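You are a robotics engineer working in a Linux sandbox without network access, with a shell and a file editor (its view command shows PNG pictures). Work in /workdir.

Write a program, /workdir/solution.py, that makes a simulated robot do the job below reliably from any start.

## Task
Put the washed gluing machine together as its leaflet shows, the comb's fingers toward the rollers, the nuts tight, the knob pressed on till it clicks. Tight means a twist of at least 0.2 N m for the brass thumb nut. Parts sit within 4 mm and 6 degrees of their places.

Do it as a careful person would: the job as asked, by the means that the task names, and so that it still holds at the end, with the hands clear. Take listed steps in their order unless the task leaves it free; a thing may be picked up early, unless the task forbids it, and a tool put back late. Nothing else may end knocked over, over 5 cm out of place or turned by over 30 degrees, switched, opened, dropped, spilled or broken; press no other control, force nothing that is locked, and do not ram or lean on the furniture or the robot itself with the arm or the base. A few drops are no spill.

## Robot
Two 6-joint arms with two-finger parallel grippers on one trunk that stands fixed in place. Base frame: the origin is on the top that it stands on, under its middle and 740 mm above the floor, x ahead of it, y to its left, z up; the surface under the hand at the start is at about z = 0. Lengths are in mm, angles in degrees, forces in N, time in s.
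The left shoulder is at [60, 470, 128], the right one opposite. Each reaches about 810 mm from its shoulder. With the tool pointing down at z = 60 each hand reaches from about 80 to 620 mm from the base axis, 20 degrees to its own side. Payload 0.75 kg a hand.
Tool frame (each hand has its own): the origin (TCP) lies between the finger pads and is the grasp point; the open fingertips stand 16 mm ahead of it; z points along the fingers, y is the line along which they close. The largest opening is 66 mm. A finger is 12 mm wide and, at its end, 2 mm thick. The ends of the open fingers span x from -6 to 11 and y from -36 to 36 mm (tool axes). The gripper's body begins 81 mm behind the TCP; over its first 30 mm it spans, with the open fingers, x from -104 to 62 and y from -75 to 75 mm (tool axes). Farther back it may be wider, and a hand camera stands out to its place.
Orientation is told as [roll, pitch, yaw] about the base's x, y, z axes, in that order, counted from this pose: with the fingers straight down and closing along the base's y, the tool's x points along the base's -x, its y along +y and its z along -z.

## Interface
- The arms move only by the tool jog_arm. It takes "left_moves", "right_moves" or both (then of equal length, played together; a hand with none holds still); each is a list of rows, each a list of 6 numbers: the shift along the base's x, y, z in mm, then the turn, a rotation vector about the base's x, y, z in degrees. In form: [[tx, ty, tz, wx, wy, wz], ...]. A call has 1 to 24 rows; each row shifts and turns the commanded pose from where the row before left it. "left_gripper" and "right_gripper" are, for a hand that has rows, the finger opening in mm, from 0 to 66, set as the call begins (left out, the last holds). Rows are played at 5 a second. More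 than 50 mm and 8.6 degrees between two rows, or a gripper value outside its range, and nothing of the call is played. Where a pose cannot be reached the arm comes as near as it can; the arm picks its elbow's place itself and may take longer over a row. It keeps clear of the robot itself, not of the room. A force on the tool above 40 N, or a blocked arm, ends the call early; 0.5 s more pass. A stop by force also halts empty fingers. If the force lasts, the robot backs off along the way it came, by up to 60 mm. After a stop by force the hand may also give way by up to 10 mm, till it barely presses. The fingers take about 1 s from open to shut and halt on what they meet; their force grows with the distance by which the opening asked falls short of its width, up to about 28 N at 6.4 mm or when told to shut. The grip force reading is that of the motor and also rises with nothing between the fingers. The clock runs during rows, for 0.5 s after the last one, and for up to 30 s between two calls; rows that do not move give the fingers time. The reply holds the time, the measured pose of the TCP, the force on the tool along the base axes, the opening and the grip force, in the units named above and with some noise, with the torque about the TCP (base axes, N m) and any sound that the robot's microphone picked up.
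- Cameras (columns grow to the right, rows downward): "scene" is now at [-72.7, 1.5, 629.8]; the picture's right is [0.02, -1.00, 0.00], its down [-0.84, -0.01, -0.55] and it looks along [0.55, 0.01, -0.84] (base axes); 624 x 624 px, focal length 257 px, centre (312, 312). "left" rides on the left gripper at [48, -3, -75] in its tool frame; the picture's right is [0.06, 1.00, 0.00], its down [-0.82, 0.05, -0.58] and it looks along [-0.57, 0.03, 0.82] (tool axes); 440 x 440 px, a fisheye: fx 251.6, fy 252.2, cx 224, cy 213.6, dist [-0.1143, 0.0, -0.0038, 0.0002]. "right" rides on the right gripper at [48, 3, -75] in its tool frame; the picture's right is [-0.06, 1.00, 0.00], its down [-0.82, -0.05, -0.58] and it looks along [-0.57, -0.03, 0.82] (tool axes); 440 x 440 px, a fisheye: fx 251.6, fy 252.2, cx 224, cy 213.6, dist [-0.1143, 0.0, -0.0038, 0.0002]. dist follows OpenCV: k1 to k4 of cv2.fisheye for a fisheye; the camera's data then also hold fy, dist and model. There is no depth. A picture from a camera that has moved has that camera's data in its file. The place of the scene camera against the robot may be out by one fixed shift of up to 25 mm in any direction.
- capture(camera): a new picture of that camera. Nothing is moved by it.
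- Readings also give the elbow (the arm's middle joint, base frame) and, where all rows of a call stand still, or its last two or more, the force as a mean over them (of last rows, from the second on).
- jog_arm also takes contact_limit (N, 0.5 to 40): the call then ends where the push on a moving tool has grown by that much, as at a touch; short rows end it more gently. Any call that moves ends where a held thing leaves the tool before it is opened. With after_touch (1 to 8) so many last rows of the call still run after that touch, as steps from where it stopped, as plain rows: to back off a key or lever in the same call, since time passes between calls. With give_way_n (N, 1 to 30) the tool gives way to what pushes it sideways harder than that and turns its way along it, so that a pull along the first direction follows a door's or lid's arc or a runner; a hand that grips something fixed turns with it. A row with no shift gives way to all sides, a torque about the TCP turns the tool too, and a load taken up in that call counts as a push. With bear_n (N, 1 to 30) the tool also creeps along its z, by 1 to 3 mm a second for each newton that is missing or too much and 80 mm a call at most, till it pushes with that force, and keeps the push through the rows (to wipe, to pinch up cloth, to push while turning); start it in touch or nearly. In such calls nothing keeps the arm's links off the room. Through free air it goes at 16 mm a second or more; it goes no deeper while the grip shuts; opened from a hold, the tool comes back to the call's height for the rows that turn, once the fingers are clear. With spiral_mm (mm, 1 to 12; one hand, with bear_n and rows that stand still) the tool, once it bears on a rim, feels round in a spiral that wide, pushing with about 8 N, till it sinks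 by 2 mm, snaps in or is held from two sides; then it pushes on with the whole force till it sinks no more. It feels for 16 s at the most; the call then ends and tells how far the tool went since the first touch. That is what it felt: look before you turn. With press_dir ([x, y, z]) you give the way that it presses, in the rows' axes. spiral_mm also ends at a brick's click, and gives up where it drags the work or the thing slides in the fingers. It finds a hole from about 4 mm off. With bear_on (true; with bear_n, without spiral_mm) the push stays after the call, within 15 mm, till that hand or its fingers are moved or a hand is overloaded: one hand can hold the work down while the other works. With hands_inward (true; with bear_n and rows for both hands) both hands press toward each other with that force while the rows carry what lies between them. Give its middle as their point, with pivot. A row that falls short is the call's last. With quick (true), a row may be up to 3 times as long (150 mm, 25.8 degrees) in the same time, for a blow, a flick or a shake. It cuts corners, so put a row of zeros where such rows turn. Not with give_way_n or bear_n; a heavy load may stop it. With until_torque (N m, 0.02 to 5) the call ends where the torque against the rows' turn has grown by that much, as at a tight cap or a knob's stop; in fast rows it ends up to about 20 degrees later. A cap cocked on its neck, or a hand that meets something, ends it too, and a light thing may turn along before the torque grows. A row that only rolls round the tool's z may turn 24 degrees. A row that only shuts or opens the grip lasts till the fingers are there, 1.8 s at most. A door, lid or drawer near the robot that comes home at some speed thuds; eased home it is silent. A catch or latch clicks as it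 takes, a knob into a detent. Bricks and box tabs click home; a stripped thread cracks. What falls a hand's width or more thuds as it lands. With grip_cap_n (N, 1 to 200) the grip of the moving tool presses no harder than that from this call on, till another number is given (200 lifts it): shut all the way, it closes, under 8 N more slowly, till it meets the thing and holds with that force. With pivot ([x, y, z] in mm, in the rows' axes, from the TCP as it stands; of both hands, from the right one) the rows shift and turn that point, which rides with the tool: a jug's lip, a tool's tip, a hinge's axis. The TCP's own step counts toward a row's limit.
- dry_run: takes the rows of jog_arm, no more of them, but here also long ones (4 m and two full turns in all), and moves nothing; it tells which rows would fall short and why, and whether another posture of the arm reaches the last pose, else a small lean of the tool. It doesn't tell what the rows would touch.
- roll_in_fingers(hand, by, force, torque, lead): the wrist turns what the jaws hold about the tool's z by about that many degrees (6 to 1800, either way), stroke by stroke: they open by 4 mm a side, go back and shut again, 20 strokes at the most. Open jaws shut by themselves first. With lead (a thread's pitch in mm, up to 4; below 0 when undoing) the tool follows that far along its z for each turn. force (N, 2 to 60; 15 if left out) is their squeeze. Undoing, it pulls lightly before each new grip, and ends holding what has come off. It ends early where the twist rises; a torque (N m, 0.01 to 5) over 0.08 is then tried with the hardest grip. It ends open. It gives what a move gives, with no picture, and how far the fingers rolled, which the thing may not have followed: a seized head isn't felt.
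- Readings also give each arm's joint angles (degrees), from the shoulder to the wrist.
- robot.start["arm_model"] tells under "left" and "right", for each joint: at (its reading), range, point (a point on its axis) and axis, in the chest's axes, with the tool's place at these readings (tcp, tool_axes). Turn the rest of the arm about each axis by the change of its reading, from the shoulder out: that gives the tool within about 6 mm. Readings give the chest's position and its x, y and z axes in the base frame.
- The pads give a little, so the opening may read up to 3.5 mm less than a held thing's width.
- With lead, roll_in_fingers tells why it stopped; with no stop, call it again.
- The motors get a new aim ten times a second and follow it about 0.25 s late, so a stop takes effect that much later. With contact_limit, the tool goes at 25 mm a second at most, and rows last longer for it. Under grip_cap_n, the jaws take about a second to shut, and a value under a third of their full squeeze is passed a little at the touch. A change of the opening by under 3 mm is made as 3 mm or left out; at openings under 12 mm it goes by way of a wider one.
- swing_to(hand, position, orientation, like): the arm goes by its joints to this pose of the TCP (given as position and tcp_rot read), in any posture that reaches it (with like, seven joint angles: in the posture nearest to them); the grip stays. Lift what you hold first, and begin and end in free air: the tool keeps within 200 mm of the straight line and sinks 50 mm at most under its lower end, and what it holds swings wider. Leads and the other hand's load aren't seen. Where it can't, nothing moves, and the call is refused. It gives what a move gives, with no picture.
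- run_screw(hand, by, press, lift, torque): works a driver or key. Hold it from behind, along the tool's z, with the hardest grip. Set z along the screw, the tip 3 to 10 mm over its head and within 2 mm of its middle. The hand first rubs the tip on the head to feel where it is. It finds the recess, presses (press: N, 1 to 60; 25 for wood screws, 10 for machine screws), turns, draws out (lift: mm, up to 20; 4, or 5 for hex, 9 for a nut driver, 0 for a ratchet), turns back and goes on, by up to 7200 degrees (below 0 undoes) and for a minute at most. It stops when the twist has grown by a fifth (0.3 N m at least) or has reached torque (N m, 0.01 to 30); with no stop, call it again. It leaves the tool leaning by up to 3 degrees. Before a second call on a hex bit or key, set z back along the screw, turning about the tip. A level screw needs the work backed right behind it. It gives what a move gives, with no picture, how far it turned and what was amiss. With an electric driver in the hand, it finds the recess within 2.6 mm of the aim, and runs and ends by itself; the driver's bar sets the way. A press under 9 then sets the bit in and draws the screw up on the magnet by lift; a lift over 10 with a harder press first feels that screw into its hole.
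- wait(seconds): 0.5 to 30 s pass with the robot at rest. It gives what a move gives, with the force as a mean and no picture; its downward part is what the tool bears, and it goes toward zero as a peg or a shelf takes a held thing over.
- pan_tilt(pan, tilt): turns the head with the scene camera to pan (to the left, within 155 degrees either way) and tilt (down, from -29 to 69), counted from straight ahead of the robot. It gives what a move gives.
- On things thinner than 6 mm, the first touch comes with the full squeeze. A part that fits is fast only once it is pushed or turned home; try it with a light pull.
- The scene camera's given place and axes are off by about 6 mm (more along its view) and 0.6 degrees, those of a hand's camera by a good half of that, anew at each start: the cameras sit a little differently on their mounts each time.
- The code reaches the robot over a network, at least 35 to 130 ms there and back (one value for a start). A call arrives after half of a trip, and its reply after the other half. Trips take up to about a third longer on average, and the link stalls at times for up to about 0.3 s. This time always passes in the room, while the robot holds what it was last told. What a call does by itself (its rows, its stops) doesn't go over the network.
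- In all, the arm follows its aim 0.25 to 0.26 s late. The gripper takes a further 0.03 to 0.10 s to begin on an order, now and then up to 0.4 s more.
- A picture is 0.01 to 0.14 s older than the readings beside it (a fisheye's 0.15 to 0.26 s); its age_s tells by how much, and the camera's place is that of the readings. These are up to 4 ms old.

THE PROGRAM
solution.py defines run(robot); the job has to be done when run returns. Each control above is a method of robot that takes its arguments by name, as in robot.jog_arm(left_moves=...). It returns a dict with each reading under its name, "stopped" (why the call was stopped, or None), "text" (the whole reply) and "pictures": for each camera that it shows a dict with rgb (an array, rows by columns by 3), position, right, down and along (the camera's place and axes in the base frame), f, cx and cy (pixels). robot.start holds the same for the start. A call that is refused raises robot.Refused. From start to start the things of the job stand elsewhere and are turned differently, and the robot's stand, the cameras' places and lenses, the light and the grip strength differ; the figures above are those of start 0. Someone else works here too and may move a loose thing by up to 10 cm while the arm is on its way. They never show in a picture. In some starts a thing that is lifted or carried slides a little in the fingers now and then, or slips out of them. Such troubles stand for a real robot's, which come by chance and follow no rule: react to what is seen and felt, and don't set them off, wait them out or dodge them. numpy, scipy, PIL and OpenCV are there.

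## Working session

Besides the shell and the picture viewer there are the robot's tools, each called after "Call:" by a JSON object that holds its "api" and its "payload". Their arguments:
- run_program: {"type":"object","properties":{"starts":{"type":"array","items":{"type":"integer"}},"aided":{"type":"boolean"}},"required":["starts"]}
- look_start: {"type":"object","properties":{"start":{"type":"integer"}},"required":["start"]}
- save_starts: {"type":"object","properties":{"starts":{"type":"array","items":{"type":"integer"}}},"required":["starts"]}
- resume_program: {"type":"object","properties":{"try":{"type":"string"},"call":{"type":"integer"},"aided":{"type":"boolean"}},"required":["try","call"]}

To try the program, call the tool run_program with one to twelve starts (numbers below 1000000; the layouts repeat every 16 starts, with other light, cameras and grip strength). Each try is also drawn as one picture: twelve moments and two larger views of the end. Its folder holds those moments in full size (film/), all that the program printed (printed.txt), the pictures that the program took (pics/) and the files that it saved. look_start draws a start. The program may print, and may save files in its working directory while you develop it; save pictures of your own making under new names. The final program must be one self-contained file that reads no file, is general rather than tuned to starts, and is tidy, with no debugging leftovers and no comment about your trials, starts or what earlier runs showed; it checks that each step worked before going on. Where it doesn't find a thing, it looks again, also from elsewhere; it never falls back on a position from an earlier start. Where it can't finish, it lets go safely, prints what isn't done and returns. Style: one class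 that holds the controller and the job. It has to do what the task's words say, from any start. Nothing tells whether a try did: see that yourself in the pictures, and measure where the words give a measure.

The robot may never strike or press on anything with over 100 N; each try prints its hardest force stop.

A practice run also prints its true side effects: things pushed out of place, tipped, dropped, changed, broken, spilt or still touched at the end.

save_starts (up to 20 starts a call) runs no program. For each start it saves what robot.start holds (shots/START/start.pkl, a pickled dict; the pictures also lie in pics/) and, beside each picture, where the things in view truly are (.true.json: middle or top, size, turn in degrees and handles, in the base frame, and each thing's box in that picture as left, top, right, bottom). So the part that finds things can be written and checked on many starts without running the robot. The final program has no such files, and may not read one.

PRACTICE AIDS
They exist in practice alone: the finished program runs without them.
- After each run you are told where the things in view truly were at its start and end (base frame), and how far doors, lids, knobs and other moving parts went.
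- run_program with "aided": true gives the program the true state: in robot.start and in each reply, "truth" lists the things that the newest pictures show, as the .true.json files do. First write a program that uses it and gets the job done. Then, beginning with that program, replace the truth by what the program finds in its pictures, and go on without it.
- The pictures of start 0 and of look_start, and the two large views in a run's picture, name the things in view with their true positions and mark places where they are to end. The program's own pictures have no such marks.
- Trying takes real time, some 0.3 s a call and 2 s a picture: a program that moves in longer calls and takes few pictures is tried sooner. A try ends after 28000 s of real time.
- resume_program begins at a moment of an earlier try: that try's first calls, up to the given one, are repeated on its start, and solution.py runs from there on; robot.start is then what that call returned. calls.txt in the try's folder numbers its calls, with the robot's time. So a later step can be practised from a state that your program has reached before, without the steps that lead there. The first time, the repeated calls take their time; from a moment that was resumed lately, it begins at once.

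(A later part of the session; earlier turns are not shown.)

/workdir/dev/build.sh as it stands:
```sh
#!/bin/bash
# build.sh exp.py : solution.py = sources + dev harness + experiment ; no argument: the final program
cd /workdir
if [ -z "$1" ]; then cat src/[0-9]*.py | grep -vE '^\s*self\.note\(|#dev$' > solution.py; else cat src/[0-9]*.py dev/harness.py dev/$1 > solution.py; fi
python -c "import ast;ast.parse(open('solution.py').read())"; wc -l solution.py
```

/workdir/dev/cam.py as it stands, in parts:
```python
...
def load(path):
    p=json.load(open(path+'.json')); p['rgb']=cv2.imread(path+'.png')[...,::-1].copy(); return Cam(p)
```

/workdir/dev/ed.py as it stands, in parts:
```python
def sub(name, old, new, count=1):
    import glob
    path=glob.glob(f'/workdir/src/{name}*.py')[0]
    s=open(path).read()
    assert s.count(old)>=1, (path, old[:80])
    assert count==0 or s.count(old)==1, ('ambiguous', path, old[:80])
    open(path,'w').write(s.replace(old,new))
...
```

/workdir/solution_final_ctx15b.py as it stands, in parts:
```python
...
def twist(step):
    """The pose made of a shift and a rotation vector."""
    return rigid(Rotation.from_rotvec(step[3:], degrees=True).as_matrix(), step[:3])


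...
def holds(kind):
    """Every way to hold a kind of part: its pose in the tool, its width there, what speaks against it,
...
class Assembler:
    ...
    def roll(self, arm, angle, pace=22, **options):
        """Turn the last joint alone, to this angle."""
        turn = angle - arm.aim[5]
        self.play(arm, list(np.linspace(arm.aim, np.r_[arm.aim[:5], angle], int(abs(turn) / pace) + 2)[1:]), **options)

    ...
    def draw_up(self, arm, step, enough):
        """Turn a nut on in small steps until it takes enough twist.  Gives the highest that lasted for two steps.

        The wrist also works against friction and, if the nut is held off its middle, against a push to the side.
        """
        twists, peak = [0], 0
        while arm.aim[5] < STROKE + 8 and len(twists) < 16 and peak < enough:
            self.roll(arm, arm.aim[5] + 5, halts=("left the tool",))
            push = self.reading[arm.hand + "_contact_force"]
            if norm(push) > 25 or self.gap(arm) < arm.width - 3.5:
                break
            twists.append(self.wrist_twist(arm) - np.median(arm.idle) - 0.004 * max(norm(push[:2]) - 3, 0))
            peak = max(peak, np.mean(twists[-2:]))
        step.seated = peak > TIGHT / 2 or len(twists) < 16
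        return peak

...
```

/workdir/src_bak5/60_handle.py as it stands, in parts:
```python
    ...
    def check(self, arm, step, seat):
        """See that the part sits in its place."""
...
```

Call:
{"api": "resume_program", "payload": {"try": "067_start1045", "call": 1448, "aided": true}}

```text
start 1045: the program ran to its end; ended at 2614 s after 121 calls; force stops 0; side effects: none; picture: runs/073_start1045/film.png
truly, at the start (base frame, mm): glue pan middle [474.0, 17.0, 14.0], turned -94.0 degrees; bronze half bearing middle [491.0, -535.0, 8.0], turned 41.0 degrees; white spacer block middle [269.0, -450.0, 21.0], turned -48.0 degrees; bronze half bearing middle [306.0, -320.0, 8.0], turned -71.0 degrees; black cap bar middle [444.0, -149.0, 6.0], turned 46.0 degrees; bronze half bearing middle [256.0, -213.0, 8.0], turned -90.0 degrees; white spacer block middle [217.0, -95.0, 21.0], turned -174.0 degrees; bronze half bearing middle [149.0, -363.0, 8.0], turned -96.0 degrees; black cap bar middle [381.0, -390.0, 6.0], turned 122.0 degrees; brass glue roller middle [180.0, 287.0, 38.0], turned 175.0 degrees; rubber feed roller middle [250.0, 288.0, 28.0], turned 175.0 degrees; steel metering roller middle [310.0, 282.0, 27.0], turned 175.0 degrees; pick-off comb middle [452.0, 310.0, 19.0], turned 18.0 degrees; brass thumb nut middle [369.0, -519.0, 7.0], turned -155.0 degrees; brass thumb nut middle [127.0, -86.0, 7.0], turned 8.0 degrees; brass thumb nut middle [229.0, -255.0, 7.0], turned -76.0 degrees
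truly, at the end (base frame, mm): glue pan middle [301.0, -51.0, 22.0], turned -90.0 degrees; white spacer block middle [300.0, 50.0, 73.0], turned 90.0 degrees; bronze half bearing middle [300.0, 50.0, 102.0], turned 91.0 degrees; black cap bar middle [300.0, -150.0, 117.0], turned -90.0 degrees; bronze half bearing middle [300.0, 50.0, 44.0], turned -90.0 degrees; white spacer block middle [300.0, -150.0, 73.0], turned 90.0 degrees; bronze half bearing middle [300.0, -150.0, 102.0], turned -90.0 degrees; black cap bar middle [300.0, 50.0, 117.0], turned -90.0 degrees; brass glue roller middle [299.0, -56.0, 52.0], turned 180.0 degrees; rubber feed roller middle [300.0, -50.0, 94.0], turned 180.0 degrees; steel metering roller middle [342.0, -51.0, 52.0], turned -180.0 degrees; pick-off comb middle [262.0, -51.0, 67.0], turned -90.0 degrees; brass thumb nut middle [325.0, -150.0, 130.0], turned -122.0 degrees; brass thumb nut middle [325.0, 50.0, 130.0], turned -47.0 degrees; brass thumb nut middle [275.0, -150.0, 130.0], turned -60.0 degrees; brass thumb nut middle [275.0, 50.0, 130.0], turned -41.0 degrees
[29 2492s cpu6] bras:0 rubb:0 stee:0 pan:0 comb:0 knob:0 cap :0 spac:0 bear:0 nut:0 [302.00 -51.00]
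0 -1.5 grip 24.1 -0:-9/2,5/25.1/-0.1 F2:20/1,5/25.1/0.8 F2:13/3,3/24.8/0.7 F2:21/1,5/24.5/1.1 F6:26/2,6/24.2/1.1 w6:12/2,6/24.2/0.8 w6:15/2,4/24.2/0.8
0 -1.5 grip 24.3 -6:-7/1,7/24.8/-0.3 S9:24/3,8/24.8/1.0 S13:28/3,8/25.1/0.8 S13:24/4,9/25.1/1.0 S14:13/3,5/24.5/0.5 S14:24/3,7/24.2/1.1 S14:20/1,6/24.2/1.1 S15:34/5,8/24.2/1.3 S16:8/7,10/23.9/0.5
0 1 grip 23.4 -16:-6/4,8/24.2/-0.4 S17:29/1,6/24.2/0.8 S20:29/1,2/24.5/1.1 S25:35/1,2/24.5/1.0 S28:33/4,5/24.5/1.2 S29:27/2,6/24.5/1.4 S29:11/5,8/24.2/1.0 S29:26/6,8/23.9/1.0 S29:31/6,7/23.9/1.1
1 0 grip 24.1 -0:4/1,3/24.5/0.1 F0:40/2,3/24.5/0.9 w0:24/2,4/24.5/0.5 F0:33/3,2/24.8/0.9 S1:19/4,2/24.5/0.6 S1:21/6,6/24.2/0.8 F1:31/2,0/24.2/1.2 F1:9/4,0/23.6/0.7 S1:14/9,6/22.9/0.6 S1:5/9,7/22.0/0.7
1 -2 grip 24.7 -1:7/2,3/24.5/-0.2 S5:24/2,9/24.5/0.9 S10:28/1,8/24.5/0.8 S15:31/1,5/24.5/0.9 S20:29/2,8/24.5/1.1 S25:35/2,7/24.5/0.9 S30:38/3,10/24.5/0.9 S34:38/3,9/24.5/1.1 S35:31/4,9/24.5/1.1
```

```bash
cd /workdir; cat dev/e_t2.py; cat dev/t_tight2.py; cat dev/harness.py; cat dev/ed.py
```

```text
class Dev(Dev):
    rec=[]; p=None; phase=''; nut=0; rep=0
    def play(s,arm,*a,**k):
        try: super().play(arm,*a,**k)
        finally:
            if s.p is not None:
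                r=s.reading; t=next((t for t in r.get('truth') or [] if 'nut' in t['name'] and norm(np.array(t['centre'])-s.p)<10),None)
                s.rec.append(dict(nut=s.nut,rep=s.rep,phase=s.phase,hand=arm.hand,yaw=t['yaw'] if t else np.nan,twist=s.wrist_twist(arm),F=np.array(r[arm.hand+'_contact_force']),M=np.array(r[arm.hand+'_moment']),
                    aim=arm.aim.copy(),q=s.motors(arm),tool=s.tool(arm),gap=s.gap(arm),grip=r[arm.hand+'_grasp_force'],stopped=r['stopped'],p=s.p,t=r['time_s'],heard=r.get('heard')))
    def save(s): super().save(); pickle.dump(s.rec,open('rec.pkl','wb'))
for name in ('regrip','stroke','draw_up','let_go'):
    def wrap(f,name):
        def g(s,*a,**k):
            s.phase=name; return f(s,*a,**k)
        return g
    setattr(Dev,name,wrap(getattr(Assembler,name),name))
def begin(a):
    for arm in a.arms: a.fingers(arm,66); a.fingers(arm,66)
    r=a.robot; r.start=dict(r.wait(seconds=1)); r.start['pictures']={h:r.capture(camera=h)['pictures'][h] for h in ('left','right','scene')}
    a.reading=r.start; a.fitted=list(STEPS); a.survey=lambda *x,**k:None; a.dump=lambda p:None
    a.persist(a.get_bearings)
def reach(a,step):
    a.p=None; p=(a.machine()@step.seat)[:3,3]
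    opts=[(abs(joints(arm.hand,t)[5])+norm(p-SHOULDERS[arm.hand]),i,t) for i,arm in enumerate(a.arms) for y in range(-180,180,10) for t in [pose(*(p+(0,0,70)),yaw=y)@DOWN] if in_range(joints(arm.hand,t))]
    _,i,t=min(opts,key=lambda o:o[0]); arm=a.worker=a.arms[i]; arm.width=25.5
    a.travel(arm,t,41.5); a.look(arm); a.p=p
    return arm
PASSES={}
def _tighten(s,arm,step):
    s.nut=next(i for i,t in enumerate(STEPS[13:17]) if t is step); s.rep=min(PASSES.get(s.nut,0),1); s.p=(s.machine()@step.seat)[:3,3]
    try: Assembler.tighten(s,arm,step); PASSES[s.nut]=1
    finally: s.p=None
Dev.tighten=_tighten
def measure(a):
    for a.nut,step in enumerate(STEPS[13:17]):
        a.rep=2
        def test():
            global STROKE
            arm=reach(a,step); STROKE=0
            try: a.regrip(arm,step)
            finally: STROKE=160
            H=dict(halts=('left the tool',)); a.phase='ramp'
            for k in range(14):
                a.roll(arm,arm.aim[5]+2,**H)
                if norm(a.reading[arm.hand+'_contact_force'])>25: break
            a.let_go(arm,16,18); a.shift(arm,30*Z,8)
        a.persist(test)
    a.p=None; a.persist(a.withdraw)
def body(a):
    undone=a.assemble(); a.say('undone',undone,'wall',int(time.time()-a.w0)); a.save()
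    if not undone: measure(a)
def run(robot): guarded(robot,body)
import pickle,sys,glob,numpy as np
for path in sorted(glob.glob(f'/workdir/runs/{sys.argv[1]}*/rec.pkl')):
    R=pickle.load(open(path,'rb')); print(path.split('/')[-2], 'grip %.0f'%np.median([x['grip'] for x in R if x['phase']=='draw_up']))
    for n in range(4):
        r=[x for x in R if x['nut']==n]
        ok=[x for x in r if x['rep']==0 and np.isfinite(x['yaw'])]
        if not ok: print(n,'none'); continue
        y0=ok[-1]['yaw']; A=lambda x:(y0-x['yaw']+180)%360-180
        s=str(n)+r[0]['hand'][0]
        for rep in range(3):
            q=[x for x in r if x['rep']==rep]
            if not q: continue
            s+=' |%.0f '%A(q[0]) if rep else ' '
            for u,x in zip(q,q[1:]):
                if x['phase'] in('draw_up','ramp') and abs(A(x)-A(u))>(1.5 if rep<2 else .5): s+='%d:%d'%(A(x),100*x['twist'])+('/%d '%np.linalg.norm(x['F'][:2]) if np.linalg.norm(x['F'][:2])>8 else ' ')
            s+='(%d)>%.0f'%(sum(x['phase'] in('draw_up',) for x in q),A(q[-1]))
        print(s)

# ======================= dev harness =======================
import pickle, time, os, sys, re
np.set_printoptions(precision=2,suppress=True,linewidth=170,floatmode='fixed')
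cv2.setNumThreads(0)
def guarded(robot,body):
    import traceback
    a=Dev(robot)
    try: body(a)
    except Exception as e:
        a.say('EXC',repr(e)[:300],[f'{f.name}:{f.lineno}' for f in traceback.extract_tb(e.__traceback__)][2:])
    finally: a.save()
class Dev(Assembler):
    def __init__(s,robot):
        s.log=[]; s.tag=''; s.t0=time.process_time(); s.w0=time.time()
        class R:
            start=robot.start; n=0; Refused=robot.Refused
            def __getattr__(r,name):
                f=getattr(robot,name)
                def g(**kw):
                    out=f(**kw); r.n+=1
                    if name=='capture': s.last=out; s.pic=out['pictures'][kw['camera']]
                    return out
                return g
        r=R()
        if 'left_position' not in r.start or 'left' not in r.start.get('pictures',{}) or 'scene' not in r.start['pictures']:
            r.start=dict(robot.wait(seconds=0.5)); r.start['pictures']={h:robot.capture(camera=h)['pictures'][h] for h in ('left','right')}; r.n=3
        super().__init__(r)
    def say(s,*a): print(f'[{s.robot.n} {s.reading["time_s"]:.0f}s cpu{time.process_time()-s.t0:.0f}]',*a,flush=True)
    def look(s,arm,*a,**k):
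        v=super().look(arm,*a,**k)
        with open('pics.pkl','ab') as f: pickle.dump(s.pic,f)
        s.log.append(dict(pose=v.pose,free=np.packbits(v.free),hand=arm.hand,tool=v.tool,gap=s.gap(arm),motors=v.motors,machine=s.machine(),tag=s.tag,n=s.robot.n,
            things=[(t.kind.name,t.pose.copy()) for t in s.loose],fitted=[(t.kind.name,t.seat) for t in s.fitted],held=(arm.held.name,arm.grasp.copy()) if arm.held else None,fit=(v.fit.score,v.fit.length),truth=s.last.get('truth'),fallen=set(s.fallen)))
        if s.verbose: s.say('look',len(s.log)-1,arm.hand,'frame %.2f %d'%(v.fit.score,v.fit.length),'trim',arm.trim)
        return v
    verbose=False
    def scan(s,v,c,r,*a):
        F=super().scan(v,c,r,*a); s.log[-1].update(centre=c,radius=r,found=[(f.kind.name,f.pose.copy(),f.quality) for f in F]); return F
    def census(s): return ' '.join('%s%s(%.0f,%.0f,%.1f)'%(t.kind.name[:3],'v' if t.pose[2,2]<-.5 else '',*t.pose[:2,3],t.quality) for t in sorted(s.loose,key=lambda t:t.kind.name))
    def count(s): return ' '.join('%s:%d'%(k.name[:4],n) for k in KINDS for n in [sum(t.kind is k for t in s.loose)] if n!=k.count) or 'complete'
    def save(s): pickle.dump(dict(log=s.log,errors=s.errors,doubt=s.doubt,bare=np.packbits(s.bare),pale=np.packbits(s.pale),seen=np.packbits(s.seen),clutter=np.packbits(s.clutter),loose=[(t.kind.name,t.pose,t.quality,t.scale,t.shown) for t in s.loose],mounts=[getattr(a,'mount',None) for a in s.arms]),open('log.pkl','wb'))
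    quiet=False
    def note(s,*a):
        with open('notes.txt','a') as f: print(f'[{s.robot.n} {s.reading["time_s"]:.0f}s L{len(s.log)-1}]',*[round(float(x),2) if isinstance(x,(float,np.floating)) else x for x in a],file=f)
    STATE=('errors','doubt','loose','fitted','seen','bare','pale','clutter','arms','failures','tried','fallen','focus')
    def dump(s,path):
        class P(pickle.Pickler):
            def persistent_id(p,o): return o.name if any(o is k for k in KINDS) else next((i for i,t in enumerate(STEPS) if t is o),None)
        for t in s.loose: t.mask=None
        d={k:getattr(s,k) for k in s.STATE}; d['worker']=s.worker.hand if s.worker else None
        for k in ('seen','bare','pale','clutter'): d[k]=np.packbits(d[k])
        with open(path,'wb') as f: P(f).dump(d)
    def restore(s,path,arms=False):
        class U(pickle.Unpickler):
            def persistent_load(p,n): return STEPS[n] if isinstance(n,int) else next(k for k in KINDS if k.name==n)
        d=U(open(path,'rb')).load()
        for k in ('seen','bare','pale','clutter'): d[k]=np.unpackbits(d[k])[:MAP_SIZE[0]*MAP_SIZE[1]].reshape(MAP_SIZE)>0
        for new,old in zip(s.arms,d.pop('arms')):
            for k in (old.__dict__ if arms else ('mount','mat','given')): setattr(new,k,getattr(old,k))
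        s.tried=[]; s.__dict__.update(d); s.worker=next((a for a in s.arms if getattr(a,'hand',0)==d.get('worker')),None); s.walls=wall_distance(s.pale&~s.bare|~s.seen,s.bare,s.machine())
    def prepare(s):
        S=os.getcwd().split('start')[-1]; path=f'/workdir/cache/{S}.pkl'
        if os.path.exists(path): s.restore(path)
        else:
            s.get_bearings(); s.survey(); s.dump(path)
    def watch(s,arm,*a):
        v=super().watch(arm,*a); s.log[-1]['grasp']=arm.grasp; return v
    def where(s,e):
        import traceback
        return ' '.join(f'{f.name}:{f.lineno}' for f in traceback.extract_tb(e.__traceback__)[2:])
    def get_bearings(s):
        if s.walls is not None and s.loose: return
        S=os.getcwd().split('start')[-1]; path=f'/workdir/cache/{S}.pkl'
        if s.cached and os.path.exists(path): s.restore(path)
        else: super().get_bearings(); s.dump(path)
        s.say(s.count(),s.machine()[:2,3].round()); s.note('CENSUS',s.census())
    cached=False
    def do(s,k):
        s.tag=STEPS[k].kind.name; s.note('=====',k,s.tag)
        super().do(k); s.dump(f'ck{k+1}.pkl'); s.note('DONE',k+1,'call',s.robot.n,'wall',int(time.time()-s.w0))
    def persist(s,action,kind=None):
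        if getattr(action,'args',None) and action.args[0]<s.first: return True
        if getattr(action,'args',None) and action.args[0]>=s.last_step: return True
        return super().persist(action,kind)
    first=0; last_step=99
    drop_in=None
    def play(s,arm,aims,gap=None,*a,**k):
        """dev: let the part fall after so many rows of carrying"""
        if s.drop_in is None or not arm.held or gap is not None: return super().play(arm,aims,gap,*a,**k)
        if s.drop_in>=len(aims): s.drop_in-=len(aims); return super().play(arm,aims,gap,*a,**k)
        n,s.drop_in=s.drop_in,None
        super().play(arm,list(aims[:n+1]),None,*a,**k)
        kind,arm.held,s.focus=arm.held,None,s.carried(arm)[:3,3]
        super().play(arm,list(aims[n+1:n+3]) or [arm.aim],min(arm.width+20,66),halts=("",))
        s.fallen.add(kind.name); s.note('DROPPED',kind.name,s.focus)
        raise Setback(f"the {kind.name} was let fall")
def sub(name, old, new, count=1):
    import glob
    path=glob.glob(f'/workdir/src/{name}*.py')[0]
    s=open(path).read()
    assert s.count(old)>=1, (path, old[:80])
    assert count==0 or s.count(old)==1, ('ambiguous', path, old[:80])
    open(path,'w').write(s.replace(old,new))
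def cut(name, start, end, new):
    """replace from the line holding start up to (not including) the line holding end"""
    import glob
    path=glob.glob(f'/workdir/src/{name}*.py')[0]
    s=open(path).read()
    a=s.index(start); b=s.index(end,a+1) if end else len(s)
    open(path,'w').write(s[:a]+new+s[b:])
```

```bash
cd /workdir; cp -r src src_bak15b; cd dev; python - <<'E'
from ed import *
sub('60','''        """Turn a nut on in small steps until it takes enough twist.  Gives the highest that lasted for two steps.

        The wrist also works against friction and, if the nut is held off its middle, against a push to the side.
        """''','''        """Turn a nut on in small steps until it takes enough twist.  Gives the highest that lasted for two steps.

        The steps are slow, since after a jerk the fingers slip and the twist reads higher than the nut holds.
        The wrist also works against friction and, if the nut is held off its middle, against a push to the side.
        """''')
sub('60','self.roll(arm, arm.aim[5] + 5, halts=("left the tool",))','self.roll(arm, arm.aim[5] + 5, 1.3, halts=("left the tool",))')
E
sed -e 's/for k in range(14):/for k in range(30):/; s/arm.aim\[5\]+2,/arm.aim[5]+1.2,/' -e "s/>25: break/>25 or (a.rec[-k-1]['yaw']-a.rec[-1]['yaw']+180)%360-180>5: break/" e_t2.py > e_t5.py; diff e_t2.py e_t5.py; ./build.sh e_t5.py
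df -h /workdir | tail -1
```

```text
43,45c43,45
<             for k in range(14):
<                 a.roll(arm,arm.aim[5]+2,**H)
<                 if norm(a.reading[arm.hand+'_contact_force'])>25: break
---
>             for k in range(30):
>                 a.roll(arm,arm.aim[5]+1.2,**H)
>                 if norm(a.reading[arm.hand+'_contact_force'])>25 or (a.rec[-k-1]['yaw']-a.rec[-1]['yaw']+180)%360-180>5: break
2348 solution.py
/dev/vda        252G   22G   60G  27% /
```

Call:
{"api": "run_program", "payload": {"starts": [1045,1051,1054,1041,1046,1042,75,264], "aided": true}}

```text
start 1045: the program ran to its end; ended at 2842 s after 1631 calls; force stops 0; side effects: none; picture: runs/074_start1045/film.png
truly, at the start (base frame, mm): glue pan middle [474.0, 17.0, 14.0], turned -94.0 degrees; bronze half bearing middle [491.0, -535.0, 8.0], turned 41.0 degrees; white spacer block middle [269.0, -450.0, 21.0], turned -48.0 degrees; bronze half bearing middle [306.0, -320.0, 8.0], turned -71.0 degrees; black cap bar middle [444.0, -149.0, 6.0], turned 46.0 degrees; bronze half bearing middle [256.0, -213.0, 8.0], turned -90.0 degrees; white spacer block middle [217.0, -95.0, 21.0], turned -174.0 degrees; bronze half bearing middle [149.0, -363.0, 8.0], turned -96.0 degrees; black cap bar middle [381.0, -390.0, 6.0], turned 122.0 degrees; brass glue roller middle [180.0, 287.0, 38.0], turned 175.0 degrees; rubber feed roller middle [250.0, 288.0, 28.0], turned 175.0 degrees; steel metering roller middle [310.0, 282.0, 27.0], turned 175.0 degrees; pick-off comb middle [452.0, 310.0, 19.0], turned 18.0 degrees; brass thumb nut middle [369.0, -519.0, 7.0], turned -155.0 degrees; brass thumb nut middle [127.0, -86.0, 7.0], turned 8.0 degrees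; brass thumb nut middle [229.0, -255.0, 7.0], turned -76.0 degrees
truly, at the end (base frame, mm): glue pan middle [300.0, -51.0, 22.0], turned -90.0 degrees; bronze half bearing middle [300.0, 50.0, 44.0], turned 90.0 degrees; white spacer block middle [300.0, 50.0, 73.0], turned 90.0 degrees; bronze half bearing middle [300.0, 50.0, 102.0], turned -90.0 degrees; black cap bar middle [300.0, -151.0, 117.0], turned -90.0 degrees; white spacer block middle [300.0, -150.0, 73.0], turned 89.0 degrees; bronze half bearing middle [300.0, -150.0, 102.0], turned -90.0 degrees; black cap bar middle [300.0, 50.0, 117.0], turned -89.0 degrees; brass glue roller middle [299.0, -56.0, 52.0], turned 180.0 degrees; rubber feed roller middle [299.0, -51.0, 94.0], turned 0.0 degrees; steel metering roller middle [342.0, -51.0, 52.0], turned 180.0 degrees; pick-off comb middle [263.0, -50.0, 67.0], turned -90.0 degrees; brass thumb nut middle [325.0, -150.0, 130.0], turned -129.0 degrees; brass thumb nut middle [325.0, 50.0, 130.0], turned 21.0 degrees; brass thumb nut middle [275.0, 50.0, 130.0], turned -1.0 degrees; brass thumb nut middle [275.0, -150.0, 130.0], turned 151.0 degrees
[57 172s cpu70] comb:2 [304.00 -54.00]
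Setback: the comb slipped out of the left hand.
Setback: the bearing slipped out of the right hand.
Setback: the nut slipped out of the right hand.
Setback: the nut slipped out of the right hand.
[1450 2671s cpu437] undone [] wall 2941

start 1051: the program ran to its end; ended at 2494 s after 1458 calls; force stops 0; side effects: none; picture: runs/074_start1051/film.png
truly, at the start (base frame, mm): glue pan middle [441.0, -44.0, 14.0], turned 92.0 degrees; bronze half bearing middle [305.0, -264.0, 8.0], turned 111.0 degrees; white spacer block middle [235.0, -444.0, 21.0], turned 75.0 degrees; bronze half bearing middle [223.0, -347.0, 8.0], turned -74.0 degrees; black cap bar middle [191.0, -58.0, 6.0], turned -26.0 degrees; bronze half bearing middle [289.0, -364.0, 8.0], turned -155.0 degrees; white spacer block middle [471.0, -400.0, 21.0], turned 135.0 degrees; bronze half bearing middle [149.0, -344.0, 8.0], turned -86.0 degrees; black cap bar middle [408.0, -494.0, 6.0], turned -149.0 degrees; brass glue roller middle [160.0, 172.0, 38.0], turned -164.0 degrees; rubber feed roller middle [224.0, 199.0, 28.0], turned -164.0 degrees; steel metering roller middle [282.0, 216.0, 27.0], turned -164.0 degrees; pick-off comb middle [498.0, 184.0, 11.0], turned -93.0 degrees; brass thumb nut middle [116.0, -133.0, 7.0], turned 25.0 degrees; brass thumb nut middle [537.0, -438.0, 7.0], turned 9.0 degrees; brass thumb nut middle [487.0, -157.0, 7.0], turned 22.0 degrees
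truly, at the end (base frame, mm): glue pan middle [301.0, -49.0, 22.0], turned 90.0 degrees; white spacer block middle [300.0, 51.0, 73.0], turned -90.0 degrees; bronze half bearing middle [300.0, 50.0, 102.0], turned 90.0 degrees; black cap bar middle [300.0, 49.0, 117.0], turned 90.0 degrees; bronze half bearing middle [300.0, 51.0, 44.0], turned -90.0 degrees; white spacer block middle [300.0, -150.0, 73.0], turned 90.0 degrees; bronze half bearing middle [300.0, -150.0, 102.0], turned -90.0 degrees; black cap bar middle [299.0, -150.0, 117.0], turned -90.0 degrees; brass glue roller middle [300.0, -56.0, 52.0], turned 180.0 degrees; rubber feed roller middle [300.0, -51.0, 94.0], turned 0.0 degrees; steel metering roller middle [342.0, -50.0, 52.0], turned -180.0 degrees; pick-off comb middle [262.0, -51.0, 67.0], turned -90.0 degrees; brass thumb nut middle [325.0, 50.0, 130.0], turned -2.0 degrees; brass thumb nut middle [325.0, -150.0, 130.0], turned 45.0 degrees; brass thumb nut middle [275.0, -150.0, 130.0], turned -119.0 degrees; brass thumb nut middle [275.0, 50.0, 130.0], turned 73.0 degrees
[53 169s cpu74] complete [300.00 -51.00]
Setback: no steel roller is seen within reach.
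[1277 2321s cpu321] undone [] wall 2527

start 1054: the program ran to its end; ended at 2396 s after 1345 calls; force stops 0; side effects: none; picture: runs/074_start1054/film.png
truly, at the start (base frame, mm): glue pan middle [362.0, -109.0, 14.0], turned 103.0 degrees; bronze half bearing middle [101.0, -326.0, 8.0], turned -40.0 degrees; white spacer block middle [268.0, -544.0, 21.0], turned -92.0 degrees; bronze half bearing middle [21.0, -292.0, 8.0], turned -89.0 degrees; black cap bar middle [199.0, -318.0, 6.0], turned 10.0 degrees; bronze half bearing middle [514.0, -420.0, 8.0], turned -150.0 degrees; white spacer block middle [203.0, -236.0, 21.0], turned 41.0 degrees; bronze half bearing middle [235.0, -446.0, 8.0], turned -85.0 degrees; black cap bar middle [239.0, -397.0, 6.0], turned -82.0 degrees; brass glue roller middle [145.0, 218.0, 38.0], turned -164.0 degrees; rubber feed roller middle [210.0, 245.0, 28.0], turned -164.0 degrees; steel metering roller middle [267.0, 262.0, 27.0], turned -164.0 degrees; pick-off comb middle [403.0, 299.0, 19.0], turned 6.0 degrees; brass thumb nut middle [28.0, -224.0, 7.0], turned 136.0 degrees; brass thumb nut middle [367.0, -480.0, 7.0], turned -19.0 degrees; brass thumb nut middle [150.0, -357.0, 7.0], turned -89.0 degrees
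truly, at the end (base frame, mm): glue pan middle [201.0, -49.0, 22.0], turned 90.0 degrees; white spacer block middle [200.0, 50.0, 73.0], turned 90.0 degrees; bronze half bearing middle [200.0, -150.0, 102.0], turned 90.0 degrees; black cap bar middle [200.0, 50.0, 117.0], turned 90.0 degrees; bronze half bearing middle [200.0, 50.0, 44.0], turned 90.0 degrees; white spacer block middle [200.0, -150.0, 73.0], turned -90.0 degrees; bronze half bearing middle [200.0, 50.0, 102.0], turned -90.0 degrees; black cap bar middle [200.0, -151.0, 117.0], turned -90.0 degrees; brass glue roller middle [200.0, -56.0, 52.0], turned -180.0 degrees; rubber feed roller middle [200.0, -49.0, 94.0], turned -180.0 degrees; steel metering roller middle [242.0, -51.0, 52.0], turned 180.0 degrees; pick-off comb middle [163.0, -50.0, 67.0], turned -90.0 degrees; brass thumb nut middle [225.0, 50.0, 130.0], turned 34.0 degrees; brass thumb nut middle [175.0, 50.0, 130.0], turned -15.0 degrees; brass thumb nut middle [175.0, -150.0, 130.0], turned -118.0 degrees; brass thumb nut middle [225.0, -150.0, 130.0], turned 4.0 degrees
[61 209s cpu91] complete [201.00 -49.00]
[1164 2223s cpu368] undone [] wall 2500

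start 1041: the program ran to its end; ended at 2805 s after 1514 calls; force stops 0; side effects: none; picture: runs/074_start1041/film.png
truly, at the start (base frame, mm): glue pan middle [438.0, 63.0, 14.0], turned -90.0 degrees; bronze half bearing middle [106.0, 15.0, 8.0], turned 160.0 degrees; white spacer block middle [316.0, 163.0, 21.0], turned 177.0 degrees; bronze half bearing middle [247.0, -305.0, 8.0], turned -53.0 degrees; black cap bar middle [544.0, -462.0, 6.0], turned -86.0 degrees; bronze half bearing middle [270.0, -193.0, 8.0], turned 127.0 degrees; white spacer block middle [557.0, -340.0, 21.0], turned -103.0 degrees; bronze half bearing middle [120.0, -301.0, 8.0], turned -125.0 degrees; black cap bar middle [459.0, -115.0, 6.0], turned 178.0 degrees; brass glue roller middle [261.0, 382.0, 38.0], turned 159.0 degrees; rubber feed roller middle [328.0, 365.0, 28.0], turned 159.0 degrees; steel metering roller middle [384.0, 343.0, 27.0], turned 159.0 degrees; pick-off comb middle [518.0, 360.0, 11.0], turned -91.0 degrees; brass thumb nut middle [268.0, -410.0, 7.0], turned -132.0 degrees; brass thumb nut middle [197.0, -234.0, 7.0], turned -72.0 degrees; brass thumb nut middle [439.0, -339.0, 7.0], turned -89.0 degrees
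truly, at the end (base frame, mm): glue pan middle [300.0, 1.0, 22.0], turned -90.0 degrees; bronze half bearing middle [300.0, -100.0, 102.0], turned -90.0 degrees; white spacer block middle [300.0, 100.0, 73.0], turned -90.0 degrees; bronze half bearing middle [300.0, 100.0, 102.0], turned 90.0 degrees; black cap bar middle [300.0, 100.0, 117.0], turned 90.0 degrees; bronze half bearing middle [300.0, 100.0, 44.0], turned -90.0 degrees; white spacer block middle [300.0, -100.0, 73.0], turned -90.0 degrees; black cap bar middle [299.0, -100.0, 117.0], turned 90.0 degrees; brass glue roller middle [300.0, -7.0, 52.0], turned -180.0 degrees; rubber feed roller middle [301.0, 0.0, 94.0], turned -180.0 degrees; steel metering roller middle [342.0, -1.0, 52.0], turned 0.0 degrees; pick-off comb middle [262.0, 0.0, 67.0], turned -90.0 degrees; brass thumb nut middle [275.0, -100.0, 130.0], turned -94.0 degrees; brass thumb nut middle [275.0, 100.0, 130.0], turned -42.0 degrees; brass thumb nut middle [325.0, -100.0, 130.0], turned -59.0 degrees; brass thumb nut middle [325.0, 100.0, 130.0], turned 66.0 degrees
[58 191s cpu81] comb:3 [296.00   2.00]
Setback: the bearing slipped out of the left hand.
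Setback: the brass roller slipped out of the left hand.
[1332 2633s cpu622] undone [] wall 3042

start 1046: the program ran to its end; ended at 2626 s after 1461 calls; force stops 0; side effects: none; picture: runs/074_start1046/film.png
truly, at the start (base frame, mm): 
truly, at the end (base frame, mm): glue pan middle [301.0, 0.0, 22.0], turned -90.0 degrees; bronze half bearing middle [300.0, 100.0, 44.0], turned -90.0 degrees; white spacer block middle [300.0, -100.0, 73.0], turned -90.0 degrees; bronze half bearing middle [300.0, -100.0, 102.0], turned 90.0 degrees; black cap bar middle [300.0, 99.0, 117.0], turned 90.0 degrees; white spacer block middle [300.0, 100.0, 73.0], turned -90.0 degrees; bronze half bearing middle [300.0, 100.0, 102.0], turned 90.0 degrees; black cap bar middle [300.0, -100.0, 117.0], turned 90.0 degrees; brass glue roller middle [300.0, -7.0, 52.0], turned -180.0 degrees; rubber feed roller middle [300.0, 1.0, 94.0], turned -180.0 degrees; steel metering roller middle [342.0, -1.0, 52.0], turned 0.0 degrees; pick-off comb middle [262.0, -1.0, 67.0], turned -90.0 degrees; brass thumb nut middle [325.0, 100.0, 130.0], turned -20.0 degrees; brass thumb nut middle [275.0, -100.0, 130.0], turned 27.0 degrees; brass thumb nut middle [325.0, -100.0, 130.0], turned -110.0 degrees; brass thumb nut middle [275.0, 100.0, 130.0], turned 30.0 degrees
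[59 193s cpu86] complete [300.00   2.00]
Setback: the bearing slipped out of the right hand.
Setback: the nut slipped out of the right hand.
[1279 2454s cpu401] undone [] wall 2629

start 1042: the program ran to its end; ended at 2344 s after 1340 calls; force stops 0; side effects: none; picture: runs/074_start1042/film.png
truly, at the start (base frame, mm): glue pan middle [457.0, 92.0, 14.0], turned 105.0 degrees; bronze half bearing middle [559.0, -418.0, 8.0], turned 6.0 degrees; white spacer block middle [178.0, -293.0, 21.0], turned -155.0 degrees; bronze half bearing middle [252.0, -333.0, 8.0], turned -99.0 degrees; black cap bar middle [154.0, -103.0, 6.0], turned 86.0 degrees; bronze half bearing middle [443.0, -228.0, 8.0], turned -81.0 degrees; white spacer block middle [539.0, -348.0, 21.0], turned 129.0 degrees; bronze half bearing middle [376.0, -417.0, 8.0], turned -58.0 degrees; black cap bar middle [321.0, -306.0, 6.0], turned 12.0 degrees; brass glue roller middle [159.0, 244.0, 38.0], turned 174.0 degrees; rubber feed roller middle [229.0, 245.0, 28.0], turned 174.0 degrees; steel metering roller middle [289.0, 239.0, 27.0], turned 174.0 degrees; pick-off comb middle [346.0, 214.0, 24.0], turned 77.0 degrees; brass thumb nut middle [390.0, -273.0, 7.0], turned 144.0 degrees; brass thumb nut middle [68.0, -261.0, 7.0], turned -24.0 degrees; brass thumb nut middle [173.0, -192.0, 7.0], turned -152.0 degrees
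truly, at the end (base frame, mm): glue pan middle [301.0, -49.0, 22.0], turned 90.0 degrees; bronze half bearing middle [300.0, 50.0, 44.0], turned -90.0 degrees; white spacer block middle [300.0, 50.0, 73.0], turned -90.0 degrees; bronze half bearing middle [300.0, -150.0, 102.0], turned -90.0 degrees; black cap bar middle [300.0, 50.0, 117.0], turned -90.0 degrees; white spacer block middle [300.0, -150.0, 73.0], turned -90.0 degrees; bronze half bearing middle [300.0, 50.0, 102.0], turned 90.0 degrees; black cap bar middle [300.0, -150.0, 117.0], turned -89.0 degrees; brass glue roller middle [300.0, -56.0, 52.0], turned 180.0 degrees; rubber feed roller middle [300.0, -51.0, 94.0], turned 180.0 degrees; steel metering roller middle [342.0, -51.0, 52.0], turned 0.0 degrees; pick-off comb middle [263.0, -50.0, 67.0], turned -90.0 degrees; brass thumb nut middle [275.0, 50.0, 130.0], turned -173.0 degrees; brass thumb nut middle [325.0, -150.0, 130.0], turned -74.0 degrees; brass thumb nut middle [325.0, 50.0, 130.0], turned -148.0 degrees; brass thumb nut middle [275.0, -150.0, 130.0], turned -78.0 degrees
[53 168s cpu71] complete [303.00 -48.00]
Setback: the bearing does not lie where it was seen.
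[1158 2172s cpu332] undone [] wall 2473

start 75: the program ran to its end; ended at 2554 s after 1421 calls; force stops 0; side effects: none; picture: runs/074_start75/film.png
truly, at the start (base frame, mm): glue pan middle [441.0, -44.0, 14.0], turned 92.0 degrees; bronze half bearing middle [305.0, -264.0, 8.0], turned 111.0 degrees; white spacer block middle [235.0, -444.0, 21.0], turned 75.0 degrees; bronze half bearing middle [223.0, -347.0, 8.0], turned -74.0 degrees; black cap bar middle [191.0, -58.0, 6.0], turned -26.0 degrees; bronze half bearing middle [289.0, -364.0, 8.0], turned -155.0 degrees; white spacer block middle [471.0, -400.0, 21.0], turned 135.0 degrees; bronze half bearing middle [149.0, -344.0, 8.0], turned -86.0 degrees; black cap bar middle [408.0, -494.0, 6.0], turned -149.0 degrees; brass glue roller middle [160.0, 172.0, 38.0], turned -164.0 degrees; rubber feed roller middle [224.0, 199.0, 28.0], turned -164.0 degrees; steel metering roller middle [282.0, 216.0, 27.0], turned -164.0 degrees; pick-off comb middle [498.0, 184.0, 11.0], turned -93.0 degrees; brass thumb nut middle [116.0, -133.0, 7.0], turned 25.0 degrees; brass thumb nut middle [537.0, -438.0, 7.0], turned 9.0 degrees; brass thumb nut middle [487.0, -157.0, 7.0], turned 22.0 degrees
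truly, at the end (base frame, mm): glue pan middle [301.0, -49.0, 22.0], turned 90.0 degrees; bronze half bearing middle [300.0, 50.0, 44.0], turned -90.0 degrees; white spacer block middle [300.0, 50.0, 73.0], turned -90.0 degrees; bronze half bearing middle [300.0, 50.0, 102.0], turned 90.0 degrees; black cap bar middle [300.0, 51.0, 117.0], turned 90.0 degrees; white spacer block middle [300.0, -150.0, 73.0], turned 90.0 degrees; bronze half bearing middle [300.0, -150.0, 102.0], turned -90.0 degrees; black cap bar middle [301.0, -150.0, 117.0], turned -90.0 degrees; brass glue roller middle [300.0, -56.0, 52.0], turned -180.0 degrees; rubber feed roller middle [300.0, -50.0, 94.0], turned 0.0 degrees; steel metering roller middle [342.0, -50.0, 52.0], turned -180.0 degrees; pick-off comb middle [263.0, -50.0, 67.0], turned -90.0 degrees; brass thumb nut middle [325.0, 50.0, 130.0], turned 11.0 degrees; brass thumb nut middle [325.0, -150.0, 130.0], turned 48.0 degrees; brass thumb nut middle [275.0, -150.0, 130.0], turned 15.0 degrees; brass thumb nut middle [275.0, 50.0, 130.0], turned 111.0 degrees
[57 192s cpu80] complete [300.00 -52.00]
Setback: the comb slipped out of the left hand.
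Setback: the nut slipped out of the left hand.
[1239 2368s cpu355] undone [] wall 2583

start 264: the program ran to its end; ended at 3148 s after 1727 calls; force stops 0; side effects: none; picture: runs/074_start264/film.png
truly, at the start (base frame, mm): 
truly, at the end (base frame, mm): glue pan middle [201.0, -1.0, 22.0], turned -90.0 degrees; bronze half bearing middle [200.0, 100.0, 44.0], turned -90.0 degrees; white spacer block middle [200.0, 100.0, 73.0], turned -90.0 degrees; bronze half bearing middle [200.0, -100.0, 102.0], turned -90.0 degrees; black cap bar middle [200.0, 100.0, 117.0], turned -89.0 degrees; white spacer block middle [200.0, -100.0, 73.0], turned 90.0 degrees; bronze half bearing middle [200.0, 100.0, 102.0], turned -90.0 degrees; black cap bar middle [200.0, -100.0, 117.0], turned 90.0 degrees; brass glue roller middle [200.0, -6.0, 52.0], turned -180.0 degrees; rubber feed roller middle [200.0, -1.0, 94.0], turned -180.0 degrees; steel metering roller middle [242.0, -1.0, 52.0], turned 180.0 degrees; pick-off comb middle [163.0, 1.0, 67.0], turned -90.0 degrees; brass thumb nut middle [175.0, 100.0, 130.0], turned 9.0 degrees; brass thumb nut middle [175.0, -100.0, 130.0], turned 11.0 degrees; brass thumb nut middle [225.0, 100.0, 130.0], turned -109.0 degrees; brass thumb nut middle [225.0, -100.0, 130.0], turned -88.0 degrees
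[53 178s cpu80] complete [199.00   2.00]
Setback: the nut slipped out of the right hand.
Setback: the nut slipped out of the right hand.
[1543 2955s cpu492] undone [] wall 3191
```

```bash
cd /workdir/dev; cat > t_tight3.py <<'E'
import pickle,sys,glob,numpy as np
for path in sorted(glob.glob(f'/workdir/runs/{sys.argv[1]}*/rec.pkl')):
    R=pickle.load(open(path,'rb')); print(path.split('/')[-2], 'grip %.0f'%np.median([x['grip'] for x in R if x['phase']=='draw_up']), {str(x['heard']) for x in R if x['heard']})
    for n in range(4):
        r=[x for x in R if x['nut']==n]
        ok=[x for x in r if x['rep']==0 and np.isfinite(x['yaw'])]
        if not ok: print(n,'none'); continue
        y0=ok[-1]['yaw']; A=lambda x:(y0-x['yaw']+180)%360-180
        idle=np.median([x['twist'] for x in r if x['phase']=='stroke' and not x['stopped']])
        s='%d%s idle %2d '%(n,r[0]['hand'][0],100*idle)
        for rep in range(2):
            q=[x for x in r if x['rep']==rep]
            mv=['%d:%d'%(A(x),100*x['twist']) for u,x in zip(q,q[1:]) if x['phase']=='draw_up' and abs(A(x)-A(u))>1.5]
            s+=' '.join(mv[-4:] if rep==0 or len(mv)<6 else mv[:2]+['..']+mv[-3:])+' (%d)>%.0f | '%(sum(x['phase']=='draw_up' for x in q),A(q[-1]))
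        q=[x for x in r if x['rep']==2]
        ramp=[x for x in q if x['phase']=='ramp']
        s+='CHECK '+' '.join('%d:%d'%(A(x),100*x['twist']) for u,x in zip(q,q[1:]) if x['phase']=='ramp' and abs(A(x)-A(u))>.5)+' max %d (%d)'%(100*max(x['twist'] for x in ramp),len(ramp))
        print(s)
E
python t_tight3.py 074
```

```text
074_start1041 grip 25 set()
0 none
1l idle 10  (7)>0 |  (17)>4 | CHECK 5:27 6:32 max 37 (30)
2r idle  8  (2)>0 | 4:23 7:29 10:40 (36)>16 | CHECK 17:35 18:31 max 36 (30)
3r idle  9 0:64 (6)>0 |  (45)>4 | CHECK 5:40 max 40 (30)
074_start1042 grip 25 set()
0l idle  6 -3:36 0:37 (2)>0 | 6:25 9:32 11:36 14:39 (6)>14 | CHECK 15:41 16:32 17:17 max 41 (30)
1l idle  7  (8)>0 |  (19)>3 | CHECK 4:42 5:38 6:40 7:41 max 43 (30)
2r idle  7  (21)>0 | 3:33 (16)>7 | CHECK 8:26 9:29 10:30 max 35 (30)
3 none
074_start1045 grip 24 set()
0l idle  7  (36)>0 | 3:31 (16)>7 | CHECK 8:23 9:44 10:44 11:36 max 48 (30)
1l idle  6  (14)>0 |  (29)>4 | CHECK 5:27 6:41 7:38 max 46 (30)
2r idle  8  (24)>0 | 3:31 6:37 8:40 (6)>8 | CHECK 9:38 10:37 11:17 max 43 (30)
3 none
074_start1046 grip 33 set()
0l idle  7 0:42 (2)>0 | 4:20 8:29 11:37 14:44 (5)>14 | CHECK 15:37 16:42 17:39 max 47 (30)
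1 none
2r idle  7 -7:28 -5:30 -3:34 0:44 (16)>0 | 4:26 9:36 (9)>12 | CHECK 13:46 14:46 15:35 16:26 17:32 max 46 (30)
3r idle 10 -11:22 -9:32 -6:37 -4:39 (25)>0 |  (19)>3 | CHECK 4:41 5:47 6:38 max 47 (30)
074_start1051 grip 28 set()
0l idle  6  (14)>0 | 2:20 5:32 8:35 10:36 (27)>14 | CHECK 15:42 16:36 max 42 (30)
1 none
2r idle  7  (15)>0 | 3:26 6:32 (24)>10 | CHECK 11:23 12:39 max 39 (30)
3r idle 10  (7)>0 |  (6)>1 | CHECK 2:39 3:43 4:39 max 47 (30)
074_start1054 grip 24 set()
0l idle  6 -8:21 -5:25 -2:33 0:37 (6)>0 | 4:24 9:31 14:33 (9)>14 | CHECK 15:37 16:33 17:33 max 37 (30)
1l idle  6  (15)>0 |  (19)>3 | CHECK 4:38 5:40 6:33 max 43 (30)
2 none
3r idle  7  (11)>0 |  (3)>1 | CHECK 1:32 2:23 3:34 max 36 (30)
074_start264 grip 24 set()
0l idle  9  (21)>0 | 3:36 6:37 (16)>8 | CHECK 9:35 10:30 11:41 max 41 (30)
1l idle  7  (24)>0 |  (17)>4 | CHECK 5:38 6:34 7:30 max 44 (30)
2 none
3r idle  8  (31)>0 |  (63)>8 | CHECK 9:39 10:38 max 41 (30)
074_start75 grip 25 set()
0l idle  6 0:40 (3)>0 | 3:23 6:30 9:36 11:38 (4)>11 | CHECK 12:30 13:32 14:32 15:27 max 40 (30)
1 none
2r idle  7 -5:39 (31)>0 | 2:21 7:37 (34)>13 | CHECK 14:35 15:40 16:40 max 44 (30)
3r idle 11  (17)>0 |  (13)>2 | CHECK 3:35 4:31 5:31 max 42 (30)
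```

```bash
cd /workdir; dev/build.sh; diff solution.py solution_final_ctx15b.py; cp solution.py solution_final_ctx16.py; md5sum solution.py; awk 'length>120' solution.py | wc -l; grep -nE "open\(|pickle|truth|note\(" solution.py
```

```text
2173 solution.py
1966d1965
<         The steps are slow, since after a jerk the fingers slip and the twist reads higher than the nut holds.
1971c1970
<             self.roll(arm, arm.aim[5] + 5, 1.3, halts=("left the tool",))
---
>             self.roll(arm, arm.aim[5] + 5, halts=("left the tool",))
d6d7dbeb9727b650639a986b5fe15ea4  solution.py
0
```

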